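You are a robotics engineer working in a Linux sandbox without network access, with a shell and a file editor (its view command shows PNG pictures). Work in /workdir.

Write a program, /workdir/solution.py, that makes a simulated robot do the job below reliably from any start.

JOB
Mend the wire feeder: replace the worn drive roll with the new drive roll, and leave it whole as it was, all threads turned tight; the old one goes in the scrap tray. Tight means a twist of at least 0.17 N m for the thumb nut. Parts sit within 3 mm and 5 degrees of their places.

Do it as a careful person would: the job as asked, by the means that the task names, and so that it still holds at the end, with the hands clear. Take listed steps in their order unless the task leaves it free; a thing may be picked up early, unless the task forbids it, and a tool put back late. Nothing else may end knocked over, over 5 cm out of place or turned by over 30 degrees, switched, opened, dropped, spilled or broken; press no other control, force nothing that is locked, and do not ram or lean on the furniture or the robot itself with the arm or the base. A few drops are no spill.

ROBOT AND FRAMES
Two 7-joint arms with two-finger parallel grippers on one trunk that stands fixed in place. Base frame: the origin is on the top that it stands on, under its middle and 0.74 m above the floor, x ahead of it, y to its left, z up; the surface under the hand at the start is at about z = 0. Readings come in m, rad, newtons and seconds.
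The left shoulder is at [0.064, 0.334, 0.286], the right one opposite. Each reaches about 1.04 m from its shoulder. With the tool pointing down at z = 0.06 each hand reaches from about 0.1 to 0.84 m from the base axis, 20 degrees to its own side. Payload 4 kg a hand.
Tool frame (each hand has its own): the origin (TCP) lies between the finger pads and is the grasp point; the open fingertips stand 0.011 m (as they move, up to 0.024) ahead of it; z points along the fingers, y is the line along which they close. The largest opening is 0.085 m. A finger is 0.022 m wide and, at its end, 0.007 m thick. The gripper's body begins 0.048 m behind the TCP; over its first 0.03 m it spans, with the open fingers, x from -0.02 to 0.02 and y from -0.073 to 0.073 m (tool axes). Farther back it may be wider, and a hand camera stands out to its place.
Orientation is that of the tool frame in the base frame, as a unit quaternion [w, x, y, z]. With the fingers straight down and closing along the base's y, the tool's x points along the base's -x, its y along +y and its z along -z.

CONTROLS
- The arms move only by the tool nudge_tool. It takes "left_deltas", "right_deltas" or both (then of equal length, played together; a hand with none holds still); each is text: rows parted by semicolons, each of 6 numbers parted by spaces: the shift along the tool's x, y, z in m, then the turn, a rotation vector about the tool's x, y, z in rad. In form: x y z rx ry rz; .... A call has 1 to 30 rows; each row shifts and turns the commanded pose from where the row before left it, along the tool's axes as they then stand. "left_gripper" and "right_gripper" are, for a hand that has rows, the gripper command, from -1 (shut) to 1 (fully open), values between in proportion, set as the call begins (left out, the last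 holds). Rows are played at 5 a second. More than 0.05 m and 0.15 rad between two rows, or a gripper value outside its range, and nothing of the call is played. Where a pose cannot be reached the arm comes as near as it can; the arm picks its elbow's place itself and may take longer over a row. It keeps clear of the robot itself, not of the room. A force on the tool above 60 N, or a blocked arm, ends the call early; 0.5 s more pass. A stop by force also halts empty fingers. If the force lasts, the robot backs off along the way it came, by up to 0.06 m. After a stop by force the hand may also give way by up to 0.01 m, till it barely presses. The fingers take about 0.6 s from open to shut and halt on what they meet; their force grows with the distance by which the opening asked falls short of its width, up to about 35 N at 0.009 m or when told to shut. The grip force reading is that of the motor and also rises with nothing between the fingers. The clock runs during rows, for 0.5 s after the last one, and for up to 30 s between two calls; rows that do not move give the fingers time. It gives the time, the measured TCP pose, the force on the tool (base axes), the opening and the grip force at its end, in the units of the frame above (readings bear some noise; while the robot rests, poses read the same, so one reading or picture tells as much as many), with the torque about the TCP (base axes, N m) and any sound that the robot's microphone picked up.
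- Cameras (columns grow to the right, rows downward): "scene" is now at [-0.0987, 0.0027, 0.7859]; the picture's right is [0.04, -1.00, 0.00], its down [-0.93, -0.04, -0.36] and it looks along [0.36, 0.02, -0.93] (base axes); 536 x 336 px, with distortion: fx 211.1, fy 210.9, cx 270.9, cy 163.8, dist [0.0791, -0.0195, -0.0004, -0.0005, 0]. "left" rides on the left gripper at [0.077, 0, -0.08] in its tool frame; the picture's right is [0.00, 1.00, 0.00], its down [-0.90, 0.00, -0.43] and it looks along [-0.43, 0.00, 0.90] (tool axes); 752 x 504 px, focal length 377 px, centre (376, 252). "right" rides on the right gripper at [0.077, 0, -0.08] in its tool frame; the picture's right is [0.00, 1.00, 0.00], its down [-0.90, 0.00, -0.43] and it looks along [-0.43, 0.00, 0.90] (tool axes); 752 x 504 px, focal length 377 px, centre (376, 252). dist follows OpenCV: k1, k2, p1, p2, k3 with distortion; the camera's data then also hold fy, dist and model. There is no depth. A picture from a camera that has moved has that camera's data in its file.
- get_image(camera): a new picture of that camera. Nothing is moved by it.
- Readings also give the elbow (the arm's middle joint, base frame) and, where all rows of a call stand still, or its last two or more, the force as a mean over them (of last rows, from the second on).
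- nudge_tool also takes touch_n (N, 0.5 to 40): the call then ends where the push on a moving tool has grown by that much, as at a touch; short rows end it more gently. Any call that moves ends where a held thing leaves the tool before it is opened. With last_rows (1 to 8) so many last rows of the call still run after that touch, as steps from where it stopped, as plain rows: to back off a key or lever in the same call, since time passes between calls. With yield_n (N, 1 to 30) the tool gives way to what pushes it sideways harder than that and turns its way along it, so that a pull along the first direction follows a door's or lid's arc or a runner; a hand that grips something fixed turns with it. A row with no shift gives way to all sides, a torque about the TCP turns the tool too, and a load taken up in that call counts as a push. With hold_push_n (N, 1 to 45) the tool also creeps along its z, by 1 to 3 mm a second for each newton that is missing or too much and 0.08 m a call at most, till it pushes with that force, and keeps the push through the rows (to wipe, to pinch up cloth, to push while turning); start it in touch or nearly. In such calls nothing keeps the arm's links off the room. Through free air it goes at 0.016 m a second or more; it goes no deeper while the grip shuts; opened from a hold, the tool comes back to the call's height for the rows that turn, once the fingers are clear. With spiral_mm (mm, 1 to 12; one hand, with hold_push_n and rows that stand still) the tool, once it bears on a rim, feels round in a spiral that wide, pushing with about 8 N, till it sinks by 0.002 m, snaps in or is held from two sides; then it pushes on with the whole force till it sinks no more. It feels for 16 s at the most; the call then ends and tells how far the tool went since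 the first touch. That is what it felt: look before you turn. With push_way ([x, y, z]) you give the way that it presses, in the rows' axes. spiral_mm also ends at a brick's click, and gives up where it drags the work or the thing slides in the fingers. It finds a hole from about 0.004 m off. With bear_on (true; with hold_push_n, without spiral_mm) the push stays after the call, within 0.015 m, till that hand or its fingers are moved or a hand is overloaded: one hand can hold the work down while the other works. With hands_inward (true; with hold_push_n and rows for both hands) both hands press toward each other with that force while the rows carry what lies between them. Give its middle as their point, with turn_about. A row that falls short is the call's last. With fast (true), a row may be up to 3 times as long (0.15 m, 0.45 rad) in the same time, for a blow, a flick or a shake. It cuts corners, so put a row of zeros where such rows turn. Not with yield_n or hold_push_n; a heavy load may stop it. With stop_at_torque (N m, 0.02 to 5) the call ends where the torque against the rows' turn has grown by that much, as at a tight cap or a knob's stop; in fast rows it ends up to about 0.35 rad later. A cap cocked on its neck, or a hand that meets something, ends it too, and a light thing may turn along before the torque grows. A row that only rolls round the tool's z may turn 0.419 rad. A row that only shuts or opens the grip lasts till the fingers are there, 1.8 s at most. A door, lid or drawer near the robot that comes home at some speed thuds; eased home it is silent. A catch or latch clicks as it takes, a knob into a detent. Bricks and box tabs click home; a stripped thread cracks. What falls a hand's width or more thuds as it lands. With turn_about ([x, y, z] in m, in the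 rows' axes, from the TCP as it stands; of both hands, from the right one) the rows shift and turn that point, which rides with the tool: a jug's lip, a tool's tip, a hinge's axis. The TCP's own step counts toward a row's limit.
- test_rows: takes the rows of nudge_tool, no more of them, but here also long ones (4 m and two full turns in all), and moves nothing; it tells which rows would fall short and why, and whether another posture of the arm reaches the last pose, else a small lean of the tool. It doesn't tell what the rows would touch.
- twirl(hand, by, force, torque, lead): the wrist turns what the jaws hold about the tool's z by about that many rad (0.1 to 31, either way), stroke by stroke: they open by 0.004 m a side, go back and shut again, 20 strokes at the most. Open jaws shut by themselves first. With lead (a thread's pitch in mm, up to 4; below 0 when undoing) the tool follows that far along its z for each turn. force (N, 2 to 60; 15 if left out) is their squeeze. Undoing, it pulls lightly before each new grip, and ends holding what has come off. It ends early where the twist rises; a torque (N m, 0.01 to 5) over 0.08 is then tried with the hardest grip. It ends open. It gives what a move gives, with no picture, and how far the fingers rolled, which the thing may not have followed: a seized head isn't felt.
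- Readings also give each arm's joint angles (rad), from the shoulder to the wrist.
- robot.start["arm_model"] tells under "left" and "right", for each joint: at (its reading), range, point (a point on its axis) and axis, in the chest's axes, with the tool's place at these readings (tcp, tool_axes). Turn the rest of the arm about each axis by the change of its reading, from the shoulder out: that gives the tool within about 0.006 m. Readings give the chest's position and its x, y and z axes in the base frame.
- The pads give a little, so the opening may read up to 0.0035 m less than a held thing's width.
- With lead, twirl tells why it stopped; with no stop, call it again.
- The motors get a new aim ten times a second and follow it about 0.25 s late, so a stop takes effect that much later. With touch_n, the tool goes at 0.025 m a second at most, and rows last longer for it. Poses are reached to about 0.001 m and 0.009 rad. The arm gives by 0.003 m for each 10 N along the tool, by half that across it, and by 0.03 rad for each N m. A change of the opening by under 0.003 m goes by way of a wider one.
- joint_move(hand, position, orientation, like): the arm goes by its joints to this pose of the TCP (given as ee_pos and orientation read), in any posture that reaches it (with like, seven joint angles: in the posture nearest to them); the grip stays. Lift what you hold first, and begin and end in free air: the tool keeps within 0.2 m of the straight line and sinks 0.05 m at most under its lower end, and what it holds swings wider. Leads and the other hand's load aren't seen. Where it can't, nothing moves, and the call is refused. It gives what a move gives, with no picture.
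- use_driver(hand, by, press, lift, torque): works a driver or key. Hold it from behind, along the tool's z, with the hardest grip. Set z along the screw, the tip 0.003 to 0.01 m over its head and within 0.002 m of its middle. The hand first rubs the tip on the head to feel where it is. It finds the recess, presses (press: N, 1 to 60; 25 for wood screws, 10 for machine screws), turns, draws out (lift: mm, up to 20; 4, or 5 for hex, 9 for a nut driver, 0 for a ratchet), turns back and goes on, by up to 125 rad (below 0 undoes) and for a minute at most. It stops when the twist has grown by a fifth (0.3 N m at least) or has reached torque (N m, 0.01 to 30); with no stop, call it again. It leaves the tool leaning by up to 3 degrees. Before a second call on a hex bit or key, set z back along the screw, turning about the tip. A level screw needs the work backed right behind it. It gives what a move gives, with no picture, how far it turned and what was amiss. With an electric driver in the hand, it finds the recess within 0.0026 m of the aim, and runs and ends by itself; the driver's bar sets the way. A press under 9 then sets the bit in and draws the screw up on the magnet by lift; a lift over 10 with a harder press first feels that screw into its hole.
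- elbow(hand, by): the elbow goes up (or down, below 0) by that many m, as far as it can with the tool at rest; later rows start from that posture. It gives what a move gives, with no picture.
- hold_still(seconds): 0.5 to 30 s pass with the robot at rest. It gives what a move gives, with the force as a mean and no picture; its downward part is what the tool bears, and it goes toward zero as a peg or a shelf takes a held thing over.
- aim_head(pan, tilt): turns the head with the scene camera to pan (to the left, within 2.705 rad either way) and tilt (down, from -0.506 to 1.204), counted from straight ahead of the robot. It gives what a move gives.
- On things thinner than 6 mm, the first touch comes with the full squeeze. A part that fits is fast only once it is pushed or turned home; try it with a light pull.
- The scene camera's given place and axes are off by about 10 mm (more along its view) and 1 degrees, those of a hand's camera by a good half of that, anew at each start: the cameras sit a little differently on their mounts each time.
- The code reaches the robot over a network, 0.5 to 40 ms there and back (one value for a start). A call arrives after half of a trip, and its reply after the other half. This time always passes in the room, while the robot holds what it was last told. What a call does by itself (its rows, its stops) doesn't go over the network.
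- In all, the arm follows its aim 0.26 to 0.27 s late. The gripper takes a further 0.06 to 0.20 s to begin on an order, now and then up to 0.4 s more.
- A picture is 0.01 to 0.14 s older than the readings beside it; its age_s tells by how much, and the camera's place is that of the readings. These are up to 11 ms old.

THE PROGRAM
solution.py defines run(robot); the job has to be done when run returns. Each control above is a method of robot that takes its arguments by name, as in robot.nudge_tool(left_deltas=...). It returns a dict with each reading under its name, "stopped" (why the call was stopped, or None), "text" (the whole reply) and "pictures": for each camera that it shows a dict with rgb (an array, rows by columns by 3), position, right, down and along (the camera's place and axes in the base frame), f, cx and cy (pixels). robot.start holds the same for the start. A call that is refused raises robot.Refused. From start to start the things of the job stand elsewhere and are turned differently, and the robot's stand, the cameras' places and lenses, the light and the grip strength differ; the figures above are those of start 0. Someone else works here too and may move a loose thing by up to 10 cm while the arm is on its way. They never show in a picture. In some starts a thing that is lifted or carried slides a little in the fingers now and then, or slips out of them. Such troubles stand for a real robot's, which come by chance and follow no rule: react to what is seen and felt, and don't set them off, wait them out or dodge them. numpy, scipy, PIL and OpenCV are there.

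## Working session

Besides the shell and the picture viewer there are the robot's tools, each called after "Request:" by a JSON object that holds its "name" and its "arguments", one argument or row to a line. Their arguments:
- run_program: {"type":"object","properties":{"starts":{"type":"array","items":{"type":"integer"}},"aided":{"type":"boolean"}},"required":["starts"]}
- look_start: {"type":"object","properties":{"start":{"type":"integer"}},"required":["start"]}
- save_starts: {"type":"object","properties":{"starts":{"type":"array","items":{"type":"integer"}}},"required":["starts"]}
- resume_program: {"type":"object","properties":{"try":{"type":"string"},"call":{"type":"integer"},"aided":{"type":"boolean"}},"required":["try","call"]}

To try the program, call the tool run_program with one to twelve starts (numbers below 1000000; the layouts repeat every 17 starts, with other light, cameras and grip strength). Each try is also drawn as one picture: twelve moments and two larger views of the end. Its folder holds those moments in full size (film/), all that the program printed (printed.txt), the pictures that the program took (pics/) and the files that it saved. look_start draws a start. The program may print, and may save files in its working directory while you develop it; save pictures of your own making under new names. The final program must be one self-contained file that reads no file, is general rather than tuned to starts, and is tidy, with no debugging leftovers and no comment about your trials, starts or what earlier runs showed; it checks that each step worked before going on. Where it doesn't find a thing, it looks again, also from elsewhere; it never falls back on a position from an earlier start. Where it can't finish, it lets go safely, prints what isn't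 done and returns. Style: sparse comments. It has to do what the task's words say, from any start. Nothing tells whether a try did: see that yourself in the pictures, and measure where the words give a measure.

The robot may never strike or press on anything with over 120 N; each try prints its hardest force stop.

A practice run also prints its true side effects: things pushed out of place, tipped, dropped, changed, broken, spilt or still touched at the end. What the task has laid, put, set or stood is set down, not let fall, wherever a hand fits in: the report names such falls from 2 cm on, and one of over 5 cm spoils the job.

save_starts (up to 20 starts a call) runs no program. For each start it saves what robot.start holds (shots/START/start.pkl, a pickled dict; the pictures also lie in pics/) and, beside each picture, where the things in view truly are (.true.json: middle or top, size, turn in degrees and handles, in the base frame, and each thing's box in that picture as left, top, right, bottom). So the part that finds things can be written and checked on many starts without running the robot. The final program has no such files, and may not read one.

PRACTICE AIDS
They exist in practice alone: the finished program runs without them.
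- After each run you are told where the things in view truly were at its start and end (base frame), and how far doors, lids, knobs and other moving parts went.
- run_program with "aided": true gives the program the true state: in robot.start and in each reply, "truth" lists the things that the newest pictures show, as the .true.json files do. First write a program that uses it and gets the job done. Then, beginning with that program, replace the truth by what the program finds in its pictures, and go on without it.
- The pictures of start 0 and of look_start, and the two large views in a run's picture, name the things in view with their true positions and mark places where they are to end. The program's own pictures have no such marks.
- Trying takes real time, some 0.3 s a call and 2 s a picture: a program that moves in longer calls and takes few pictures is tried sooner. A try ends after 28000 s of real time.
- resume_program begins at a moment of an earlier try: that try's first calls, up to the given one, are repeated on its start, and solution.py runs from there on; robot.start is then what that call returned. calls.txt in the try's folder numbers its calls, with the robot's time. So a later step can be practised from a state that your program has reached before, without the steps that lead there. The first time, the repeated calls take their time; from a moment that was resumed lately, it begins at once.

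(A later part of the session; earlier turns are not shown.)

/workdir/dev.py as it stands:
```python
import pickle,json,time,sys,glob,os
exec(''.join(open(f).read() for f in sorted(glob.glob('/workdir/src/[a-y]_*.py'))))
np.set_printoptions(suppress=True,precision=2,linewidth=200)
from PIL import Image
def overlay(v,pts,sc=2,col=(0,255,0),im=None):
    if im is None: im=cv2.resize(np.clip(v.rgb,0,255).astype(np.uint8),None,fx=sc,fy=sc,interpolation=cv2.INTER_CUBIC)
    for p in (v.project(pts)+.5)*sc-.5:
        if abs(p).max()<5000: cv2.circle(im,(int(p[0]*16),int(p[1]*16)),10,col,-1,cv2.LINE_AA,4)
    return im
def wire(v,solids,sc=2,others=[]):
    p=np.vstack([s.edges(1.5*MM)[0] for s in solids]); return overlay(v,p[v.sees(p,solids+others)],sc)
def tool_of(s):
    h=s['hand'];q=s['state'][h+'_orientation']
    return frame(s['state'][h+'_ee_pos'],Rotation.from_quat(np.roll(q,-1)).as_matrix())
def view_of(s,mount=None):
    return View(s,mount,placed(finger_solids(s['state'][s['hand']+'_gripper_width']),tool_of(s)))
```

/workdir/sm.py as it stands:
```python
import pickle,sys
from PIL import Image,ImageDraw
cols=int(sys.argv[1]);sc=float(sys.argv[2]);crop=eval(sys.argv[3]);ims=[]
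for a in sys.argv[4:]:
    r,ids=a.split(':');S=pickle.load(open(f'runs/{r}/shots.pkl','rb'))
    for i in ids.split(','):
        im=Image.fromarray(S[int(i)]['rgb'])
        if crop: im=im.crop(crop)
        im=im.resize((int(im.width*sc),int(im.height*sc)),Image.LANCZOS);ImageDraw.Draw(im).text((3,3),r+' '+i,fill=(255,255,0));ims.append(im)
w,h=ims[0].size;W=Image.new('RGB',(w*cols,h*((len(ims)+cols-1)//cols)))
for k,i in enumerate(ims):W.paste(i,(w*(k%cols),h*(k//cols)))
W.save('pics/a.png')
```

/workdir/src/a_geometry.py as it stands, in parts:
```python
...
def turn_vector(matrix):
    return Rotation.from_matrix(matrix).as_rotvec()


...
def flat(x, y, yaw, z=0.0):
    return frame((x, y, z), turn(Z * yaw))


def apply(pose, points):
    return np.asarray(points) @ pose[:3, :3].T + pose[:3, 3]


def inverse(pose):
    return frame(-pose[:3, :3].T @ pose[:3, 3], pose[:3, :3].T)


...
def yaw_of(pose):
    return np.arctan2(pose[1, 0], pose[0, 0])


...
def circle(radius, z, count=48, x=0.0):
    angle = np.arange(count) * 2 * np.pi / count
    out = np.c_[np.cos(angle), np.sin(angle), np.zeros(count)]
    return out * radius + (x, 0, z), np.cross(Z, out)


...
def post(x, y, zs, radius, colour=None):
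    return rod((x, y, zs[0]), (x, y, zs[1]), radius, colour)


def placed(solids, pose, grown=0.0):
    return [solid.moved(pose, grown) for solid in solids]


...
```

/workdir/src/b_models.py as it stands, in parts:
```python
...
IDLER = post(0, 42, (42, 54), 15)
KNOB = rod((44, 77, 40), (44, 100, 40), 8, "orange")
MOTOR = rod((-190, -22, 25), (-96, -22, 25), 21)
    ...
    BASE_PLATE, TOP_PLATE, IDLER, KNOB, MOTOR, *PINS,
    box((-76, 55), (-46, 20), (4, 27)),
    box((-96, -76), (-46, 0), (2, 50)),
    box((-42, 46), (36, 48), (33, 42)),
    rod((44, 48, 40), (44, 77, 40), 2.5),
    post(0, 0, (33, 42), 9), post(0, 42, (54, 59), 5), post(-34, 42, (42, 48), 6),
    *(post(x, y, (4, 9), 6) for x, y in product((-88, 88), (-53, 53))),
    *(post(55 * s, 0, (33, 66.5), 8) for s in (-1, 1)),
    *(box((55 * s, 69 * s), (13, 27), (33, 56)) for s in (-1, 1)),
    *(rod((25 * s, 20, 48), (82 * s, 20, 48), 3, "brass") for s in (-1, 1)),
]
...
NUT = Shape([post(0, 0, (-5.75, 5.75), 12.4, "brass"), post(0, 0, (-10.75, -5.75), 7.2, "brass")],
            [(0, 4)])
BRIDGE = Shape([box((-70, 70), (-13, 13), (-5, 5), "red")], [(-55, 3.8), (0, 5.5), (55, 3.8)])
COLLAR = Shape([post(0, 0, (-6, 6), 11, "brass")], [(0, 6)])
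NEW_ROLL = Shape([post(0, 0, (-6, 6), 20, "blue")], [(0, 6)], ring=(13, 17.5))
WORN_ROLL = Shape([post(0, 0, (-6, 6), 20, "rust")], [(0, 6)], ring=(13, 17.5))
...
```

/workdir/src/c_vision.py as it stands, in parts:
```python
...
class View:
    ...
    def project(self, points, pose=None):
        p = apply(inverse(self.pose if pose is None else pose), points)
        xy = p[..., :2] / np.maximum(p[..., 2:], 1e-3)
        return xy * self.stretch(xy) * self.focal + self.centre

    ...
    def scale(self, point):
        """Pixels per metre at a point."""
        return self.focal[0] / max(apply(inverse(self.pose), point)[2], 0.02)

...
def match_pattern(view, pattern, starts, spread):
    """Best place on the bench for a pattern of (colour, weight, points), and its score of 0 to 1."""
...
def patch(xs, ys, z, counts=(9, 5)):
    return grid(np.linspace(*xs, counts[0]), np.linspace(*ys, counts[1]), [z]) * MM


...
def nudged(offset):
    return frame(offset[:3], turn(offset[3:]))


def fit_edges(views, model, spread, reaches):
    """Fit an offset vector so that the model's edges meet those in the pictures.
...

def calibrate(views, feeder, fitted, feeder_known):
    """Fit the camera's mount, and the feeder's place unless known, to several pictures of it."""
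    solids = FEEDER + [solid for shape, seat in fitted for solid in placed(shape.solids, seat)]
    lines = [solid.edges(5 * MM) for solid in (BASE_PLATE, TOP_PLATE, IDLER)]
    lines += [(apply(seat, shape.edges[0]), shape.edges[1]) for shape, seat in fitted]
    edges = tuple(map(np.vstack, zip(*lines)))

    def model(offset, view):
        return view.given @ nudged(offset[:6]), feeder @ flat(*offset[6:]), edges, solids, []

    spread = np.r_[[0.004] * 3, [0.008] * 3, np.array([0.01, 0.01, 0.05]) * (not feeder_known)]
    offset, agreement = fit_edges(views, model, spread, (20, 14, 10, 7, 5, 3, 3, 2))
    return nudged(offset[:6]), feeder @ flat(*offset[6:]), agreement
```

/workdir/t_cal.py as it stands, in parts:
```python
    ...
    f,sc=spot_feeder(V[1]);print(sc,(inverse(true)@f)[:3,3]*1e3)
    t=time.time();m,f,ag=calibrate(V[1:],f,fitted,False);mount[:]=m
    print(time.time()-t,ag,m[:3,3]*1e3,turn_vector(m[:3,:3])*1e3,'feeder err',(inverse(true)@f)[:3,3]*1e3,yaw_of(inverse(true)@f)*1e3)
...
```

```bash
cd /workdir && python3 sm.py 3 0.8 None 007_start0:0,1,2,3,4,33 && python3 -c "
import pickle
for r in ('007_start0','007_start15','009_start0'):
    S=pickle.load(open(f'runs/{r}/shots.pkl','rb'))
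    print(r,' '.join(f'{i}:{s[\"tag\"]}' for i,s in enumerate(S)))
S=pickle.load(open(f'runs/007_start0/shots.pkl','rb'))
for s in S[:5]: print(s['state']['left_ee_pos'],s['state']['left_orientation'])
print(S[1]['truth'])
"
```

```text
007_start0 0:whole 1:whole 2:whole 3:whole 4:whole 5:nut on 6:held nut 7:held nut 8:mat nut 9:after nut 10:nut on 11:held nut 12:held nut 13:mat nut 14:after nut 15:bridge on 16:held bridge 17:held bridge 18:mat bridge 19:after bridge 20:after bridge 21:collar on 22:held collar 23:held collar 24:mat collar 25:after collar 26:worn on 27:worn on 28:held worn 29:tray 30:tray 31:tray 32:bare 33:bare 34:bare 35:bare 36:bare 37:mat new drive roll 38:mat new drive roll 39:held new drive roll 40:held new drive roll 41:put roll 42:mat spacer collar 43:mat spacer collar 44:held spacer collar 45:held spacer collar 46:put collar 47:mat bearing bridge 48:mat bearing bridge 49:held bearing bridge 50:held bearing bridge 51:put bridge 52:mat thumb nut 53:mat thumb nut 54:held thumb nut 55:held nut 56:nut touch 57:put nut 58:mat thumb nut 59:mat thumb nut 60:held thumb nut 61:held nut 62:nut touch 63:put nut
007_start15 0:whole 1:whole 2:whole 3:whole 4:whole 5:nut on 6:held nut 7:held nut 8:mat nut 9:after nut 10:nut on 11:held nut 12:held nut 13:mat nut 14:after nut 15:bridge on 16:held bridge 17:held bridge 18:mat bridge 19:after bridge 20:after bridge 21:collar on 22:held collar 23:held collar 24:mat collar 25:after collar 26:worn on 27:worn on 28:held worn 29:tray 30:tray 31:tray 32:bare 33:bare 34:bare 35:bare 36:bare 37:mat new drive roll 38:mat new drive roll 39:held new drive roll 40:held new drive roll 41:put roll 42:mat spacer collar 43:mat spacer collar
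009_start0 0:nut 1:nut 2:collar 3:collar 4:roll 5:roll 6:bridge 7:bridge
[0.2199, -0.1527, 0.3599] [0.001, 0.0, 1.0, 0.0]
[0.2203, -0.1518, 0.2177] [0.0, 0.0, 1.0, 0.0]
[0.2412, -0.1511, 0.1487] [-0.001, 0.0, 1.0, 0.001]
[0.2199, -0.1301, 0.16] [0.001, 0.708, -0.706, -0.001]
[0.1994, -0.1505, 0.1495] [0.001, 1.0, -0.001, 0.0]
[{'name': 'new drive roll', 'centre': [0.325, 0.197, 0.006], 'size': [0.04, 0.04, 0.012], 'yaw': 49.0, 'tilt': 0, 'foot_top_z': [0.0, 0.012]}, {'name': 'bearing bridge', 'centre': [0.22, -0.15, 0.072], 'size': [0.14, 0.026, 0.01], 'yaw': -90.0, 'tilt': 0, 'foot_top_z': [0.067, 0.077]}, {'name': 'thumb nut', 'centre': [0.22, -0.095, 0.085], 'size': [0.025, 0.025, 0.017], 'yaw': -90.0, 'tilt': 0, 'foot_top_z': [0.076, 0.093]}, {'name': 'thumb nut', 'centre': [0.22, -0.205, 0.085], 'size': [0.025, 0.025, 0.017], 'yaw': -90.0, 'tilt': 0, 'foot_top_z': [0.076, 0.093]}, {'name': 'worn drive roll', 'centre': [0.22, -0.15, 0.048], 'size': [0.04, 0.04, 0.012], 'yaw': -90.0, 'tilt': 0, 'foot_top_z': [0.042, 0.054]}, {'name': 'scrap', 'top': [0.22, -0.41, 0.004], 'size': [0.134, 0.104], 'yaw': -87.0}, {'name': 'leaflet', 'centre': [0.498, -0.108, 0.133], 'size': [0.42, 0.193, 0.265], 'yaw': -101.0, 'tilt': 0, 'foot_top_z': [0.0, 0.265]}, {'name': 'scrap tray', 'centre': [0.22, -0.41, 0.015], 'size': [0.14, 0.11, 0.03], 'yaw': -87.0, 'tilt': 0, 'foot_top_z': [0.0, 0.03]}]
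```

View /workdir/pics/a.png

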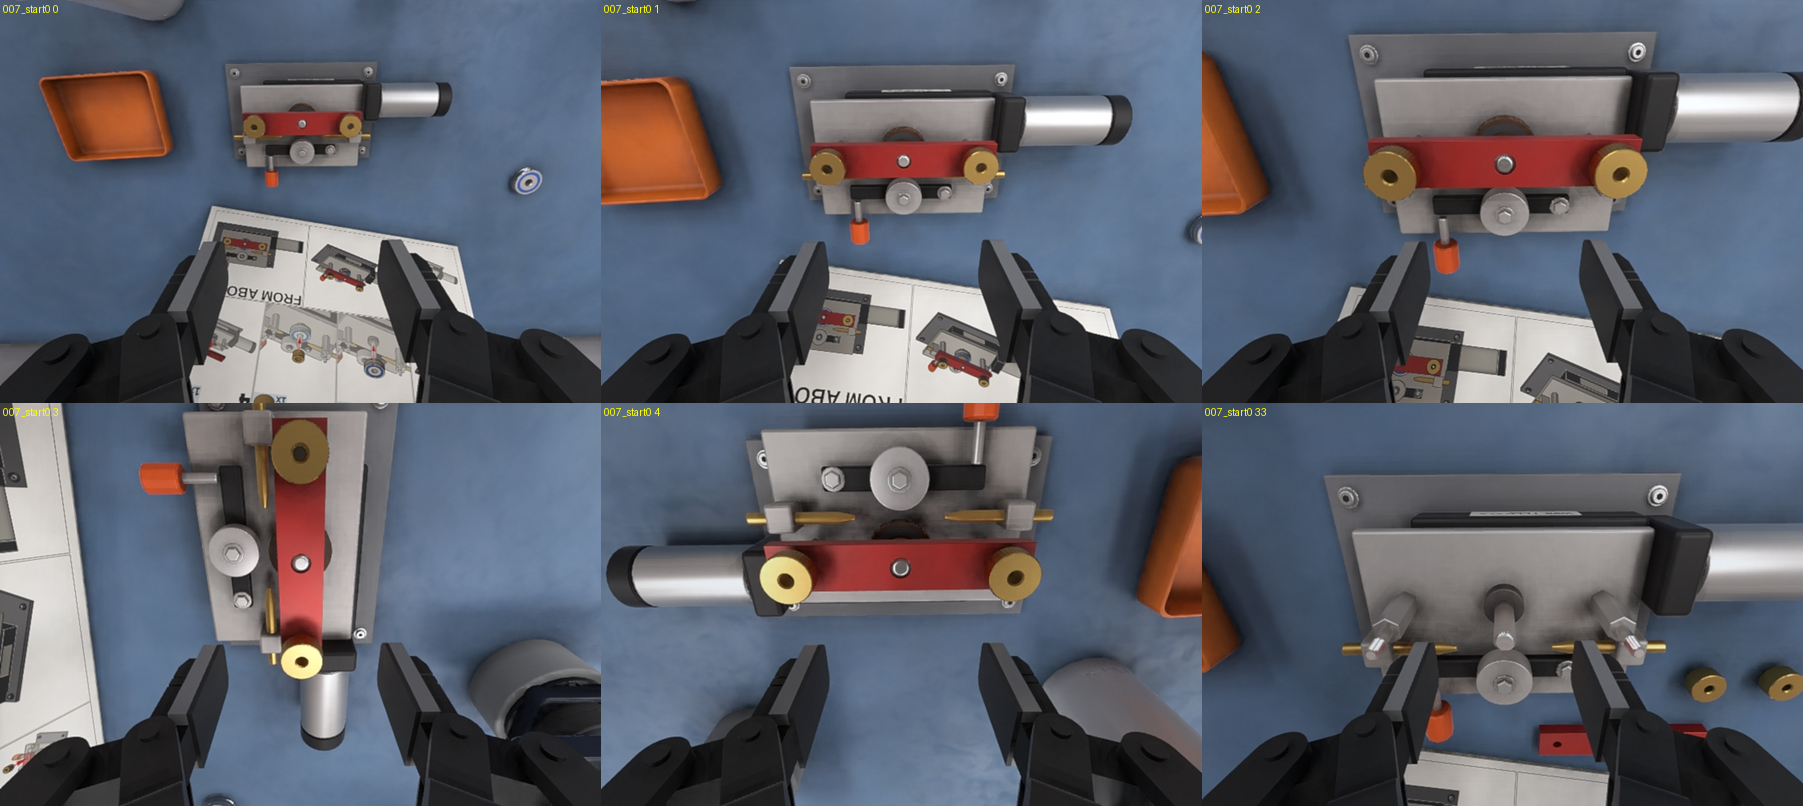

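View /workdir/start0/pics/000_scene.png

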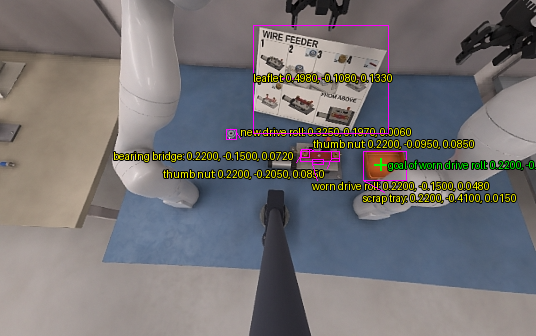

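```bash
cd /workdir && python3 - <<'EOF'
import re
s=open('src/c_vision.py').read()
i=s.index('def calibrate(')
s=s[:i]+'''def rough_mount(views, feeder):
    """Mount and feeder place under which the two nuts appear where each picture shows them."""
    marks = np.array([(-55, 0, 93), (55, 0, 93), (0, 0, 76.5)]) * MM
    pattern = [("red", 1, np.vstack([patch((10 * s, 34 * s), (-12, 12), 76.5) for s in (-1, 1)])),
               ("brass", 2, np.vstack([circle(r * MM, 93 * MM, 16, x * MM)[0]
                                       for x in (-55, 55) for r in (6, 9, 11, 12)]))]
    seen = [view.project(apply(match_pattern(view, pattern, [(*feeder[:2, 3], yaw_of(feeder))],
                                             (0.01, 0.01, 0.05))[0], marks)) for view in views]
    spread = np.r_[[0.004] * 3, [0.008] * 3, 0.02, 0.02, 0.1]

    def misses(scaled):
        offset = scaled * spread
        points = apply(feeder @ flat(*offset[6:]), marks)
        gaps = [view.project(points, view.given @ nudged(offset[:6])) - pixels
                for view, pixels in zip(views, seen)]
        return np.r_[np.ravel(gaps) / 3, scaled]

    offset = least_squares(misses, np.zeros(9), loss="soft_l1").x * spread
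    return nudged(offset[:6]), feeder @ flat(*offset[6:])


def calibrate(views, mount, feeder, fitted, feeder_known):
    """Fit the camera's mount, and the feeder's place unless known, to several pictures of it."""
    solids = FEEDER + [solid for shape, seat in fitted for solid in placed(shape.solids, seat)]
    lines = [solid.edges(5 * MM) for solid in (BASE_PLATE, TOP_PLATE, IDLER)]
    lines += [(apply(seat, shape.edges[0]), shape.edges[1]) for shape, seat in fitted]
    edges = tuple(map(np.vstack, zip(*lines)))

    def model(offset, view):
        return view.given @ mount @ nudged(offset[:6]), feeder @ flat(*offset[6:]), edges, solids, []

    spread = np.r_[[0.004] * 3, [0.008] * 3, np.array([0.01, 0.01, 0.05]) * (not feeder_known)]
    offset, agreement = fit_edges(views, model, spread, (10, 7, 5, 3, 3, 2))
    return mount @ nudged(offset[:6]), feeder @ flat(*offset[6:]), agreement


'''
open('src/c_vision.py','w').write(s)
t=open('t_cal.py').read()
t=t.replace("t=time.time();m,f,ag=calibrate(V[1:],f,fitted,False)","t=time.time();m,f=rough_mount(V[1:],f);print(m[:3,3]*1e3,turn_vector(m[:3,:3])*1e3,(inverse(true)@f)[:3,3]*1e3);m,f,ag=calibrate(V[1:],m,f,fitted,False)")
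open('t_cal.py','w').write(t)
EOF
python3 t_cal.py
```

```text
[  76.92    0.32  -79.23 -348.95 -349.39 1543.19] [0.4  0.34 0.17 1.01 1.2  0.79] [0.83 1.06 0.43 2.3  2.85 1.66]
1.0 [-1.08 -7.84  0.  ]
[-0.33  4.14  1.95] [-1.63 -0.38  0.05] [-0.44 -0.43  0.  ]
0.6184477806091309 0.8461538461538461 [-1.02  3.94  2.59] [-1.26  3.33  2.96] feeder err [-0.54 -0.35  0.  ] 7.756681773055033
[  76.86   -0.46  -78.89 -349.75 -349.11 1542.21] [0.57 0.41 0.18 1.37 1.4  0.86] [1.08 1.6  0.36 3.04 3.62 1.88]
1.0 [ 2.78 -0.69  0.  ]
[ 2.03  0.09 -0.15] [2.27 2.48 0.32] [0.21 0.58 0.  ]
1.0901422500610352 0.8395225464190982 [ 1.31  1.28 -0.22] [10.01  6.29  4.08] feeder err [0.23 0.63 0.  ] 2.717340754881664
```

View /workdir/pics/a.png

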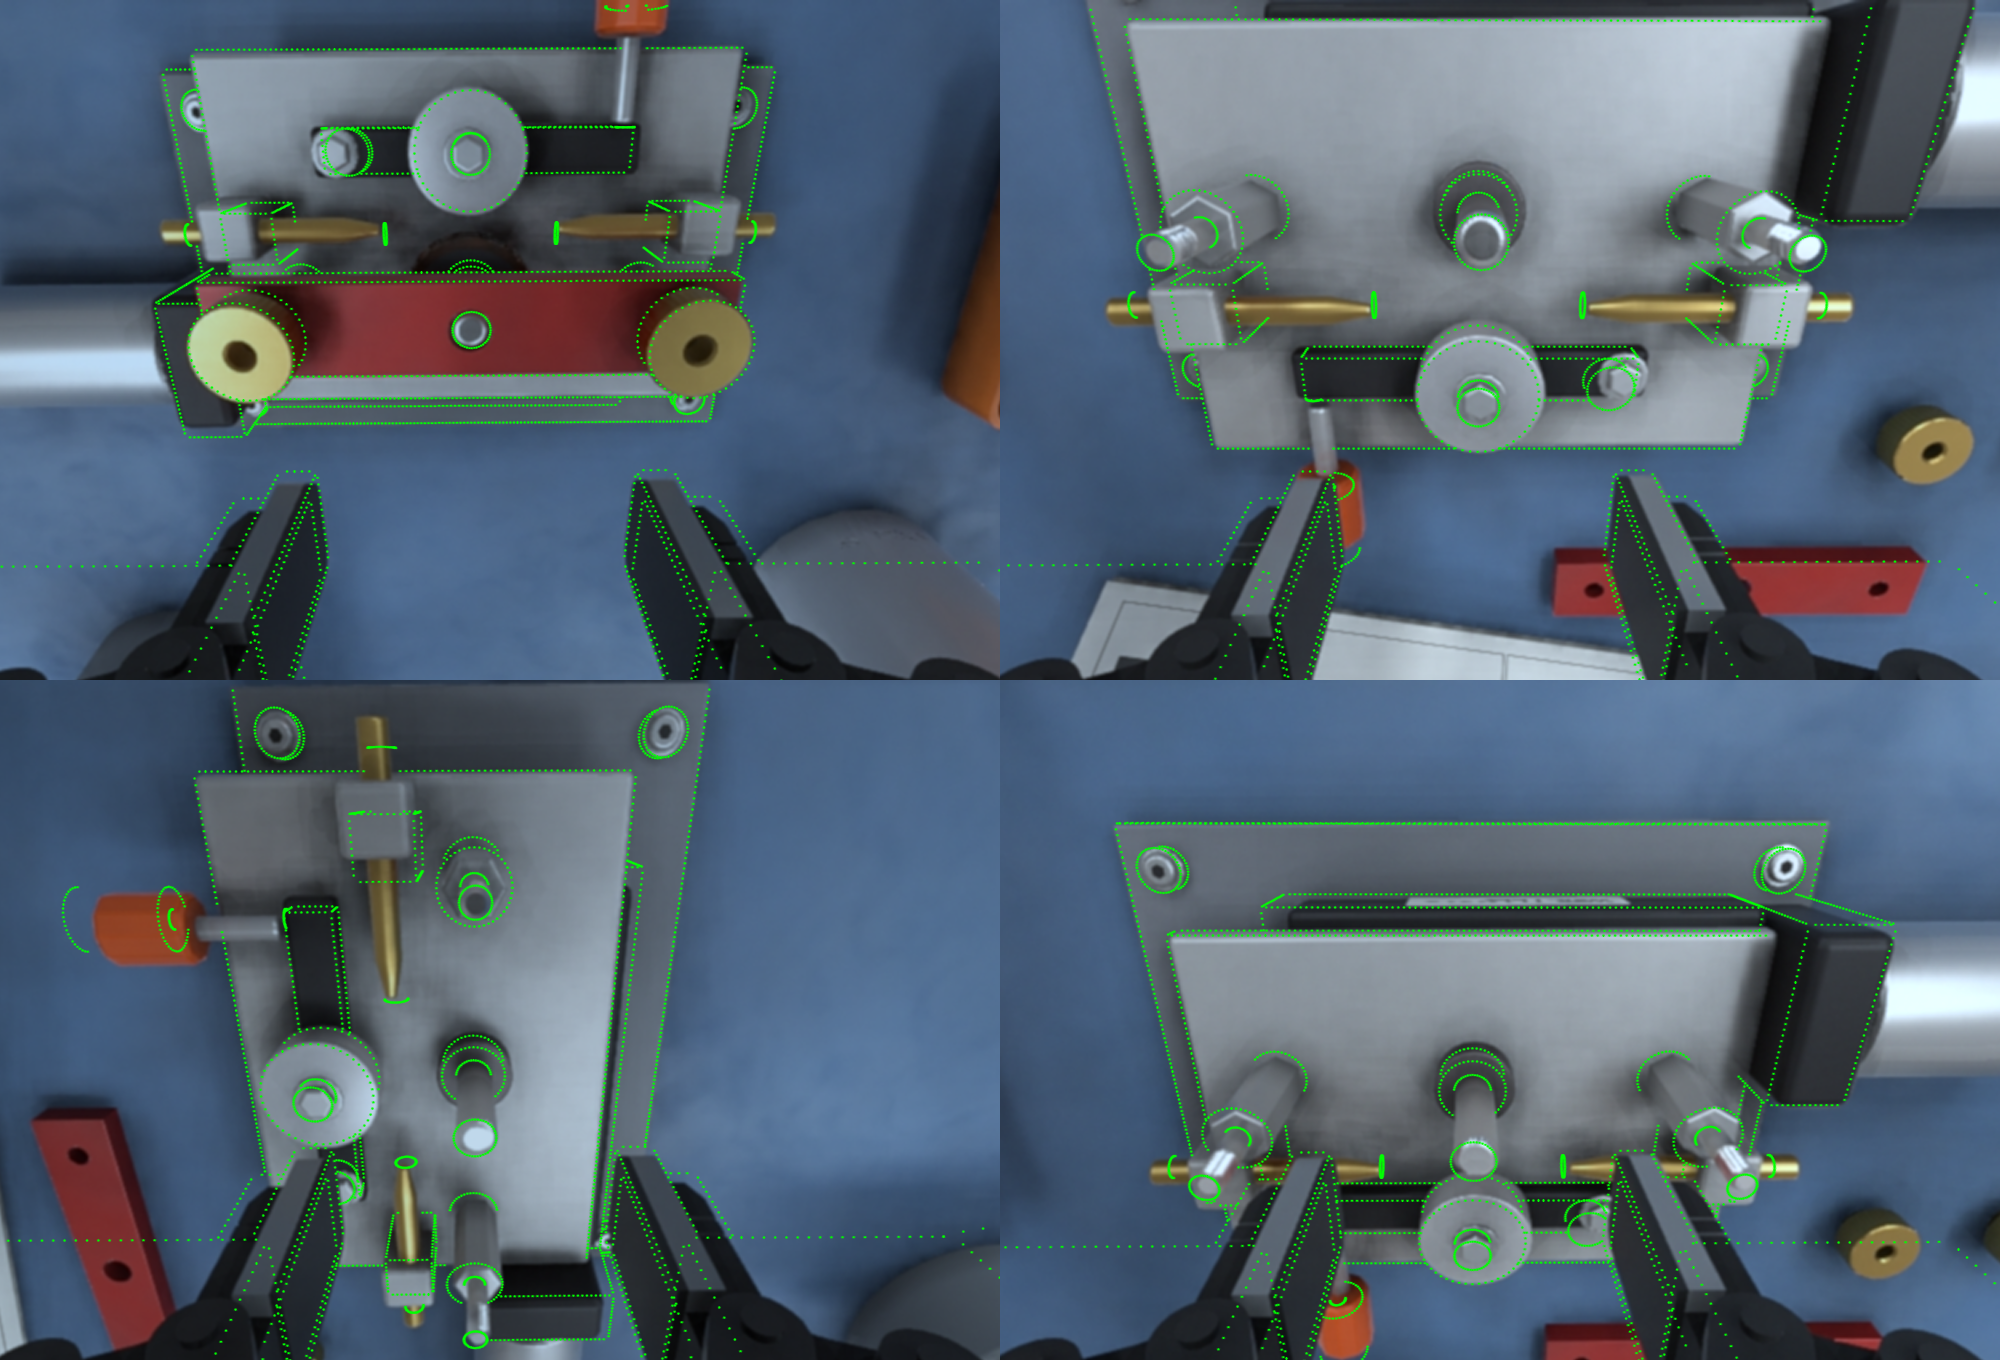

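```bash
cd /workdir && python3 - <<'EOF'
s=open('src/b_models.py').read()
s=s.replace('rod((44, 77, 40), (44, 100, 40), 8, "orange")','rod((43, 68, 41), (43, 92, 41), 8, "orange")')
s=s.replace('box((-76, 55), (-46, 20), (4, 27))','box((-76, 48), (-46, 20), (4, 27))')
s=s.replace('box((-42, 46), (36, 48), (33, 42))','box((-43, 48), (35.5, 48.5), (33, 42))')
s=s.replace('rod((44, 48, 40), (44, 77, 40), 2.5)','rod((43, 48, 41), (43, 68, 41), 2.5)')
s=s.replace('post(0, 0, (33, 42), 9), post(0, 42, (54, 59), 5), post(-34, 42, (42, 48), 6)','post(0, 0, (33, 42), 10), post(0, 42, (54, 59), 5), post(-37, 42, (42, 47), 6)')
s=s.replace('box((55 * s, 69 * s), (13, 27), (33, 56))','box((60 * s, 76 * s), (14, 29), (33, 56))')
s=s.replace('rod((25 * s, 20, 48), (82 * s, 20, 48), 3, "brass")','rod((26 * s, 21, 48), (88 * s, 21, 48), 3.2, "brass")')
open('src/b_models.py','w').write(s)
EOF
cat > t_crop.py <<'EOF'
from dev import *
import sys
r=sys.argv[1];S=pickle.load(open(f'runs/{r}/shots.pkl','rb'));m,F=pickle.load(open(f'runs/{r}/mount.pkl','rb'))
SH={'thumb nut':NUT,'bearing bridge':BRIDGE,'spacer collar':COLLAR,'new drive roll':NEW_ROLL,'worn drive roll':WORN_ROLL}
ims=[]
for i,key in ((5,'nut'),(6,'nut'),(8,'nut'),(21,'collar'),(22,'collar'),(24,'collar'),(26,'worn'),(28,'worn'),(31,'worn'),(38,'new'),(39,'new'),(41,'new')):
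    s=S[i];v=view_of(s,m);tp=tool_of(s)[:3,3]
    c=[t for t in s['truth'] if key in t['name'] and t['name'] in SH]
    if not c: print('none',i);continue
    t=min(c,key=lambda t:norm(t['centre'][:2]-tp[:2]));sh=SH[t['name']]
    P=flat(*t['centre'][:2],0,t['centre'][2]+(sh.foot-sh.band)/2)
    px=v.project(P[:3,3]);h=int(sh.radius*v.scale(P[:3,3])*1.25);x,y=px.astype(int)
    a=np.clip(v.rgb,0,255).astype(np.uint8);b=a.copy();b[v.masks[sh.colour]]=(255,0,255)
    ims.append(np.vstack([cv2.resize(q[y-h:y+h,x-h:x+h],(320,320),interpolation=cv2.INTER_CUBIC) for q in (a,b)]))
while len(ims)<12: ims.append(ims[0]*0)
Image.fromarray(np.vstack([np.hstack(ims[:6]),np.hstack(ims[6:])])).save('pics/a.png')
EOF
python3 t_crop.py 007_start0; cp pics/a.png pics/b.png; python3 t_crop.py 007_start15
```

```text
(no output)
```

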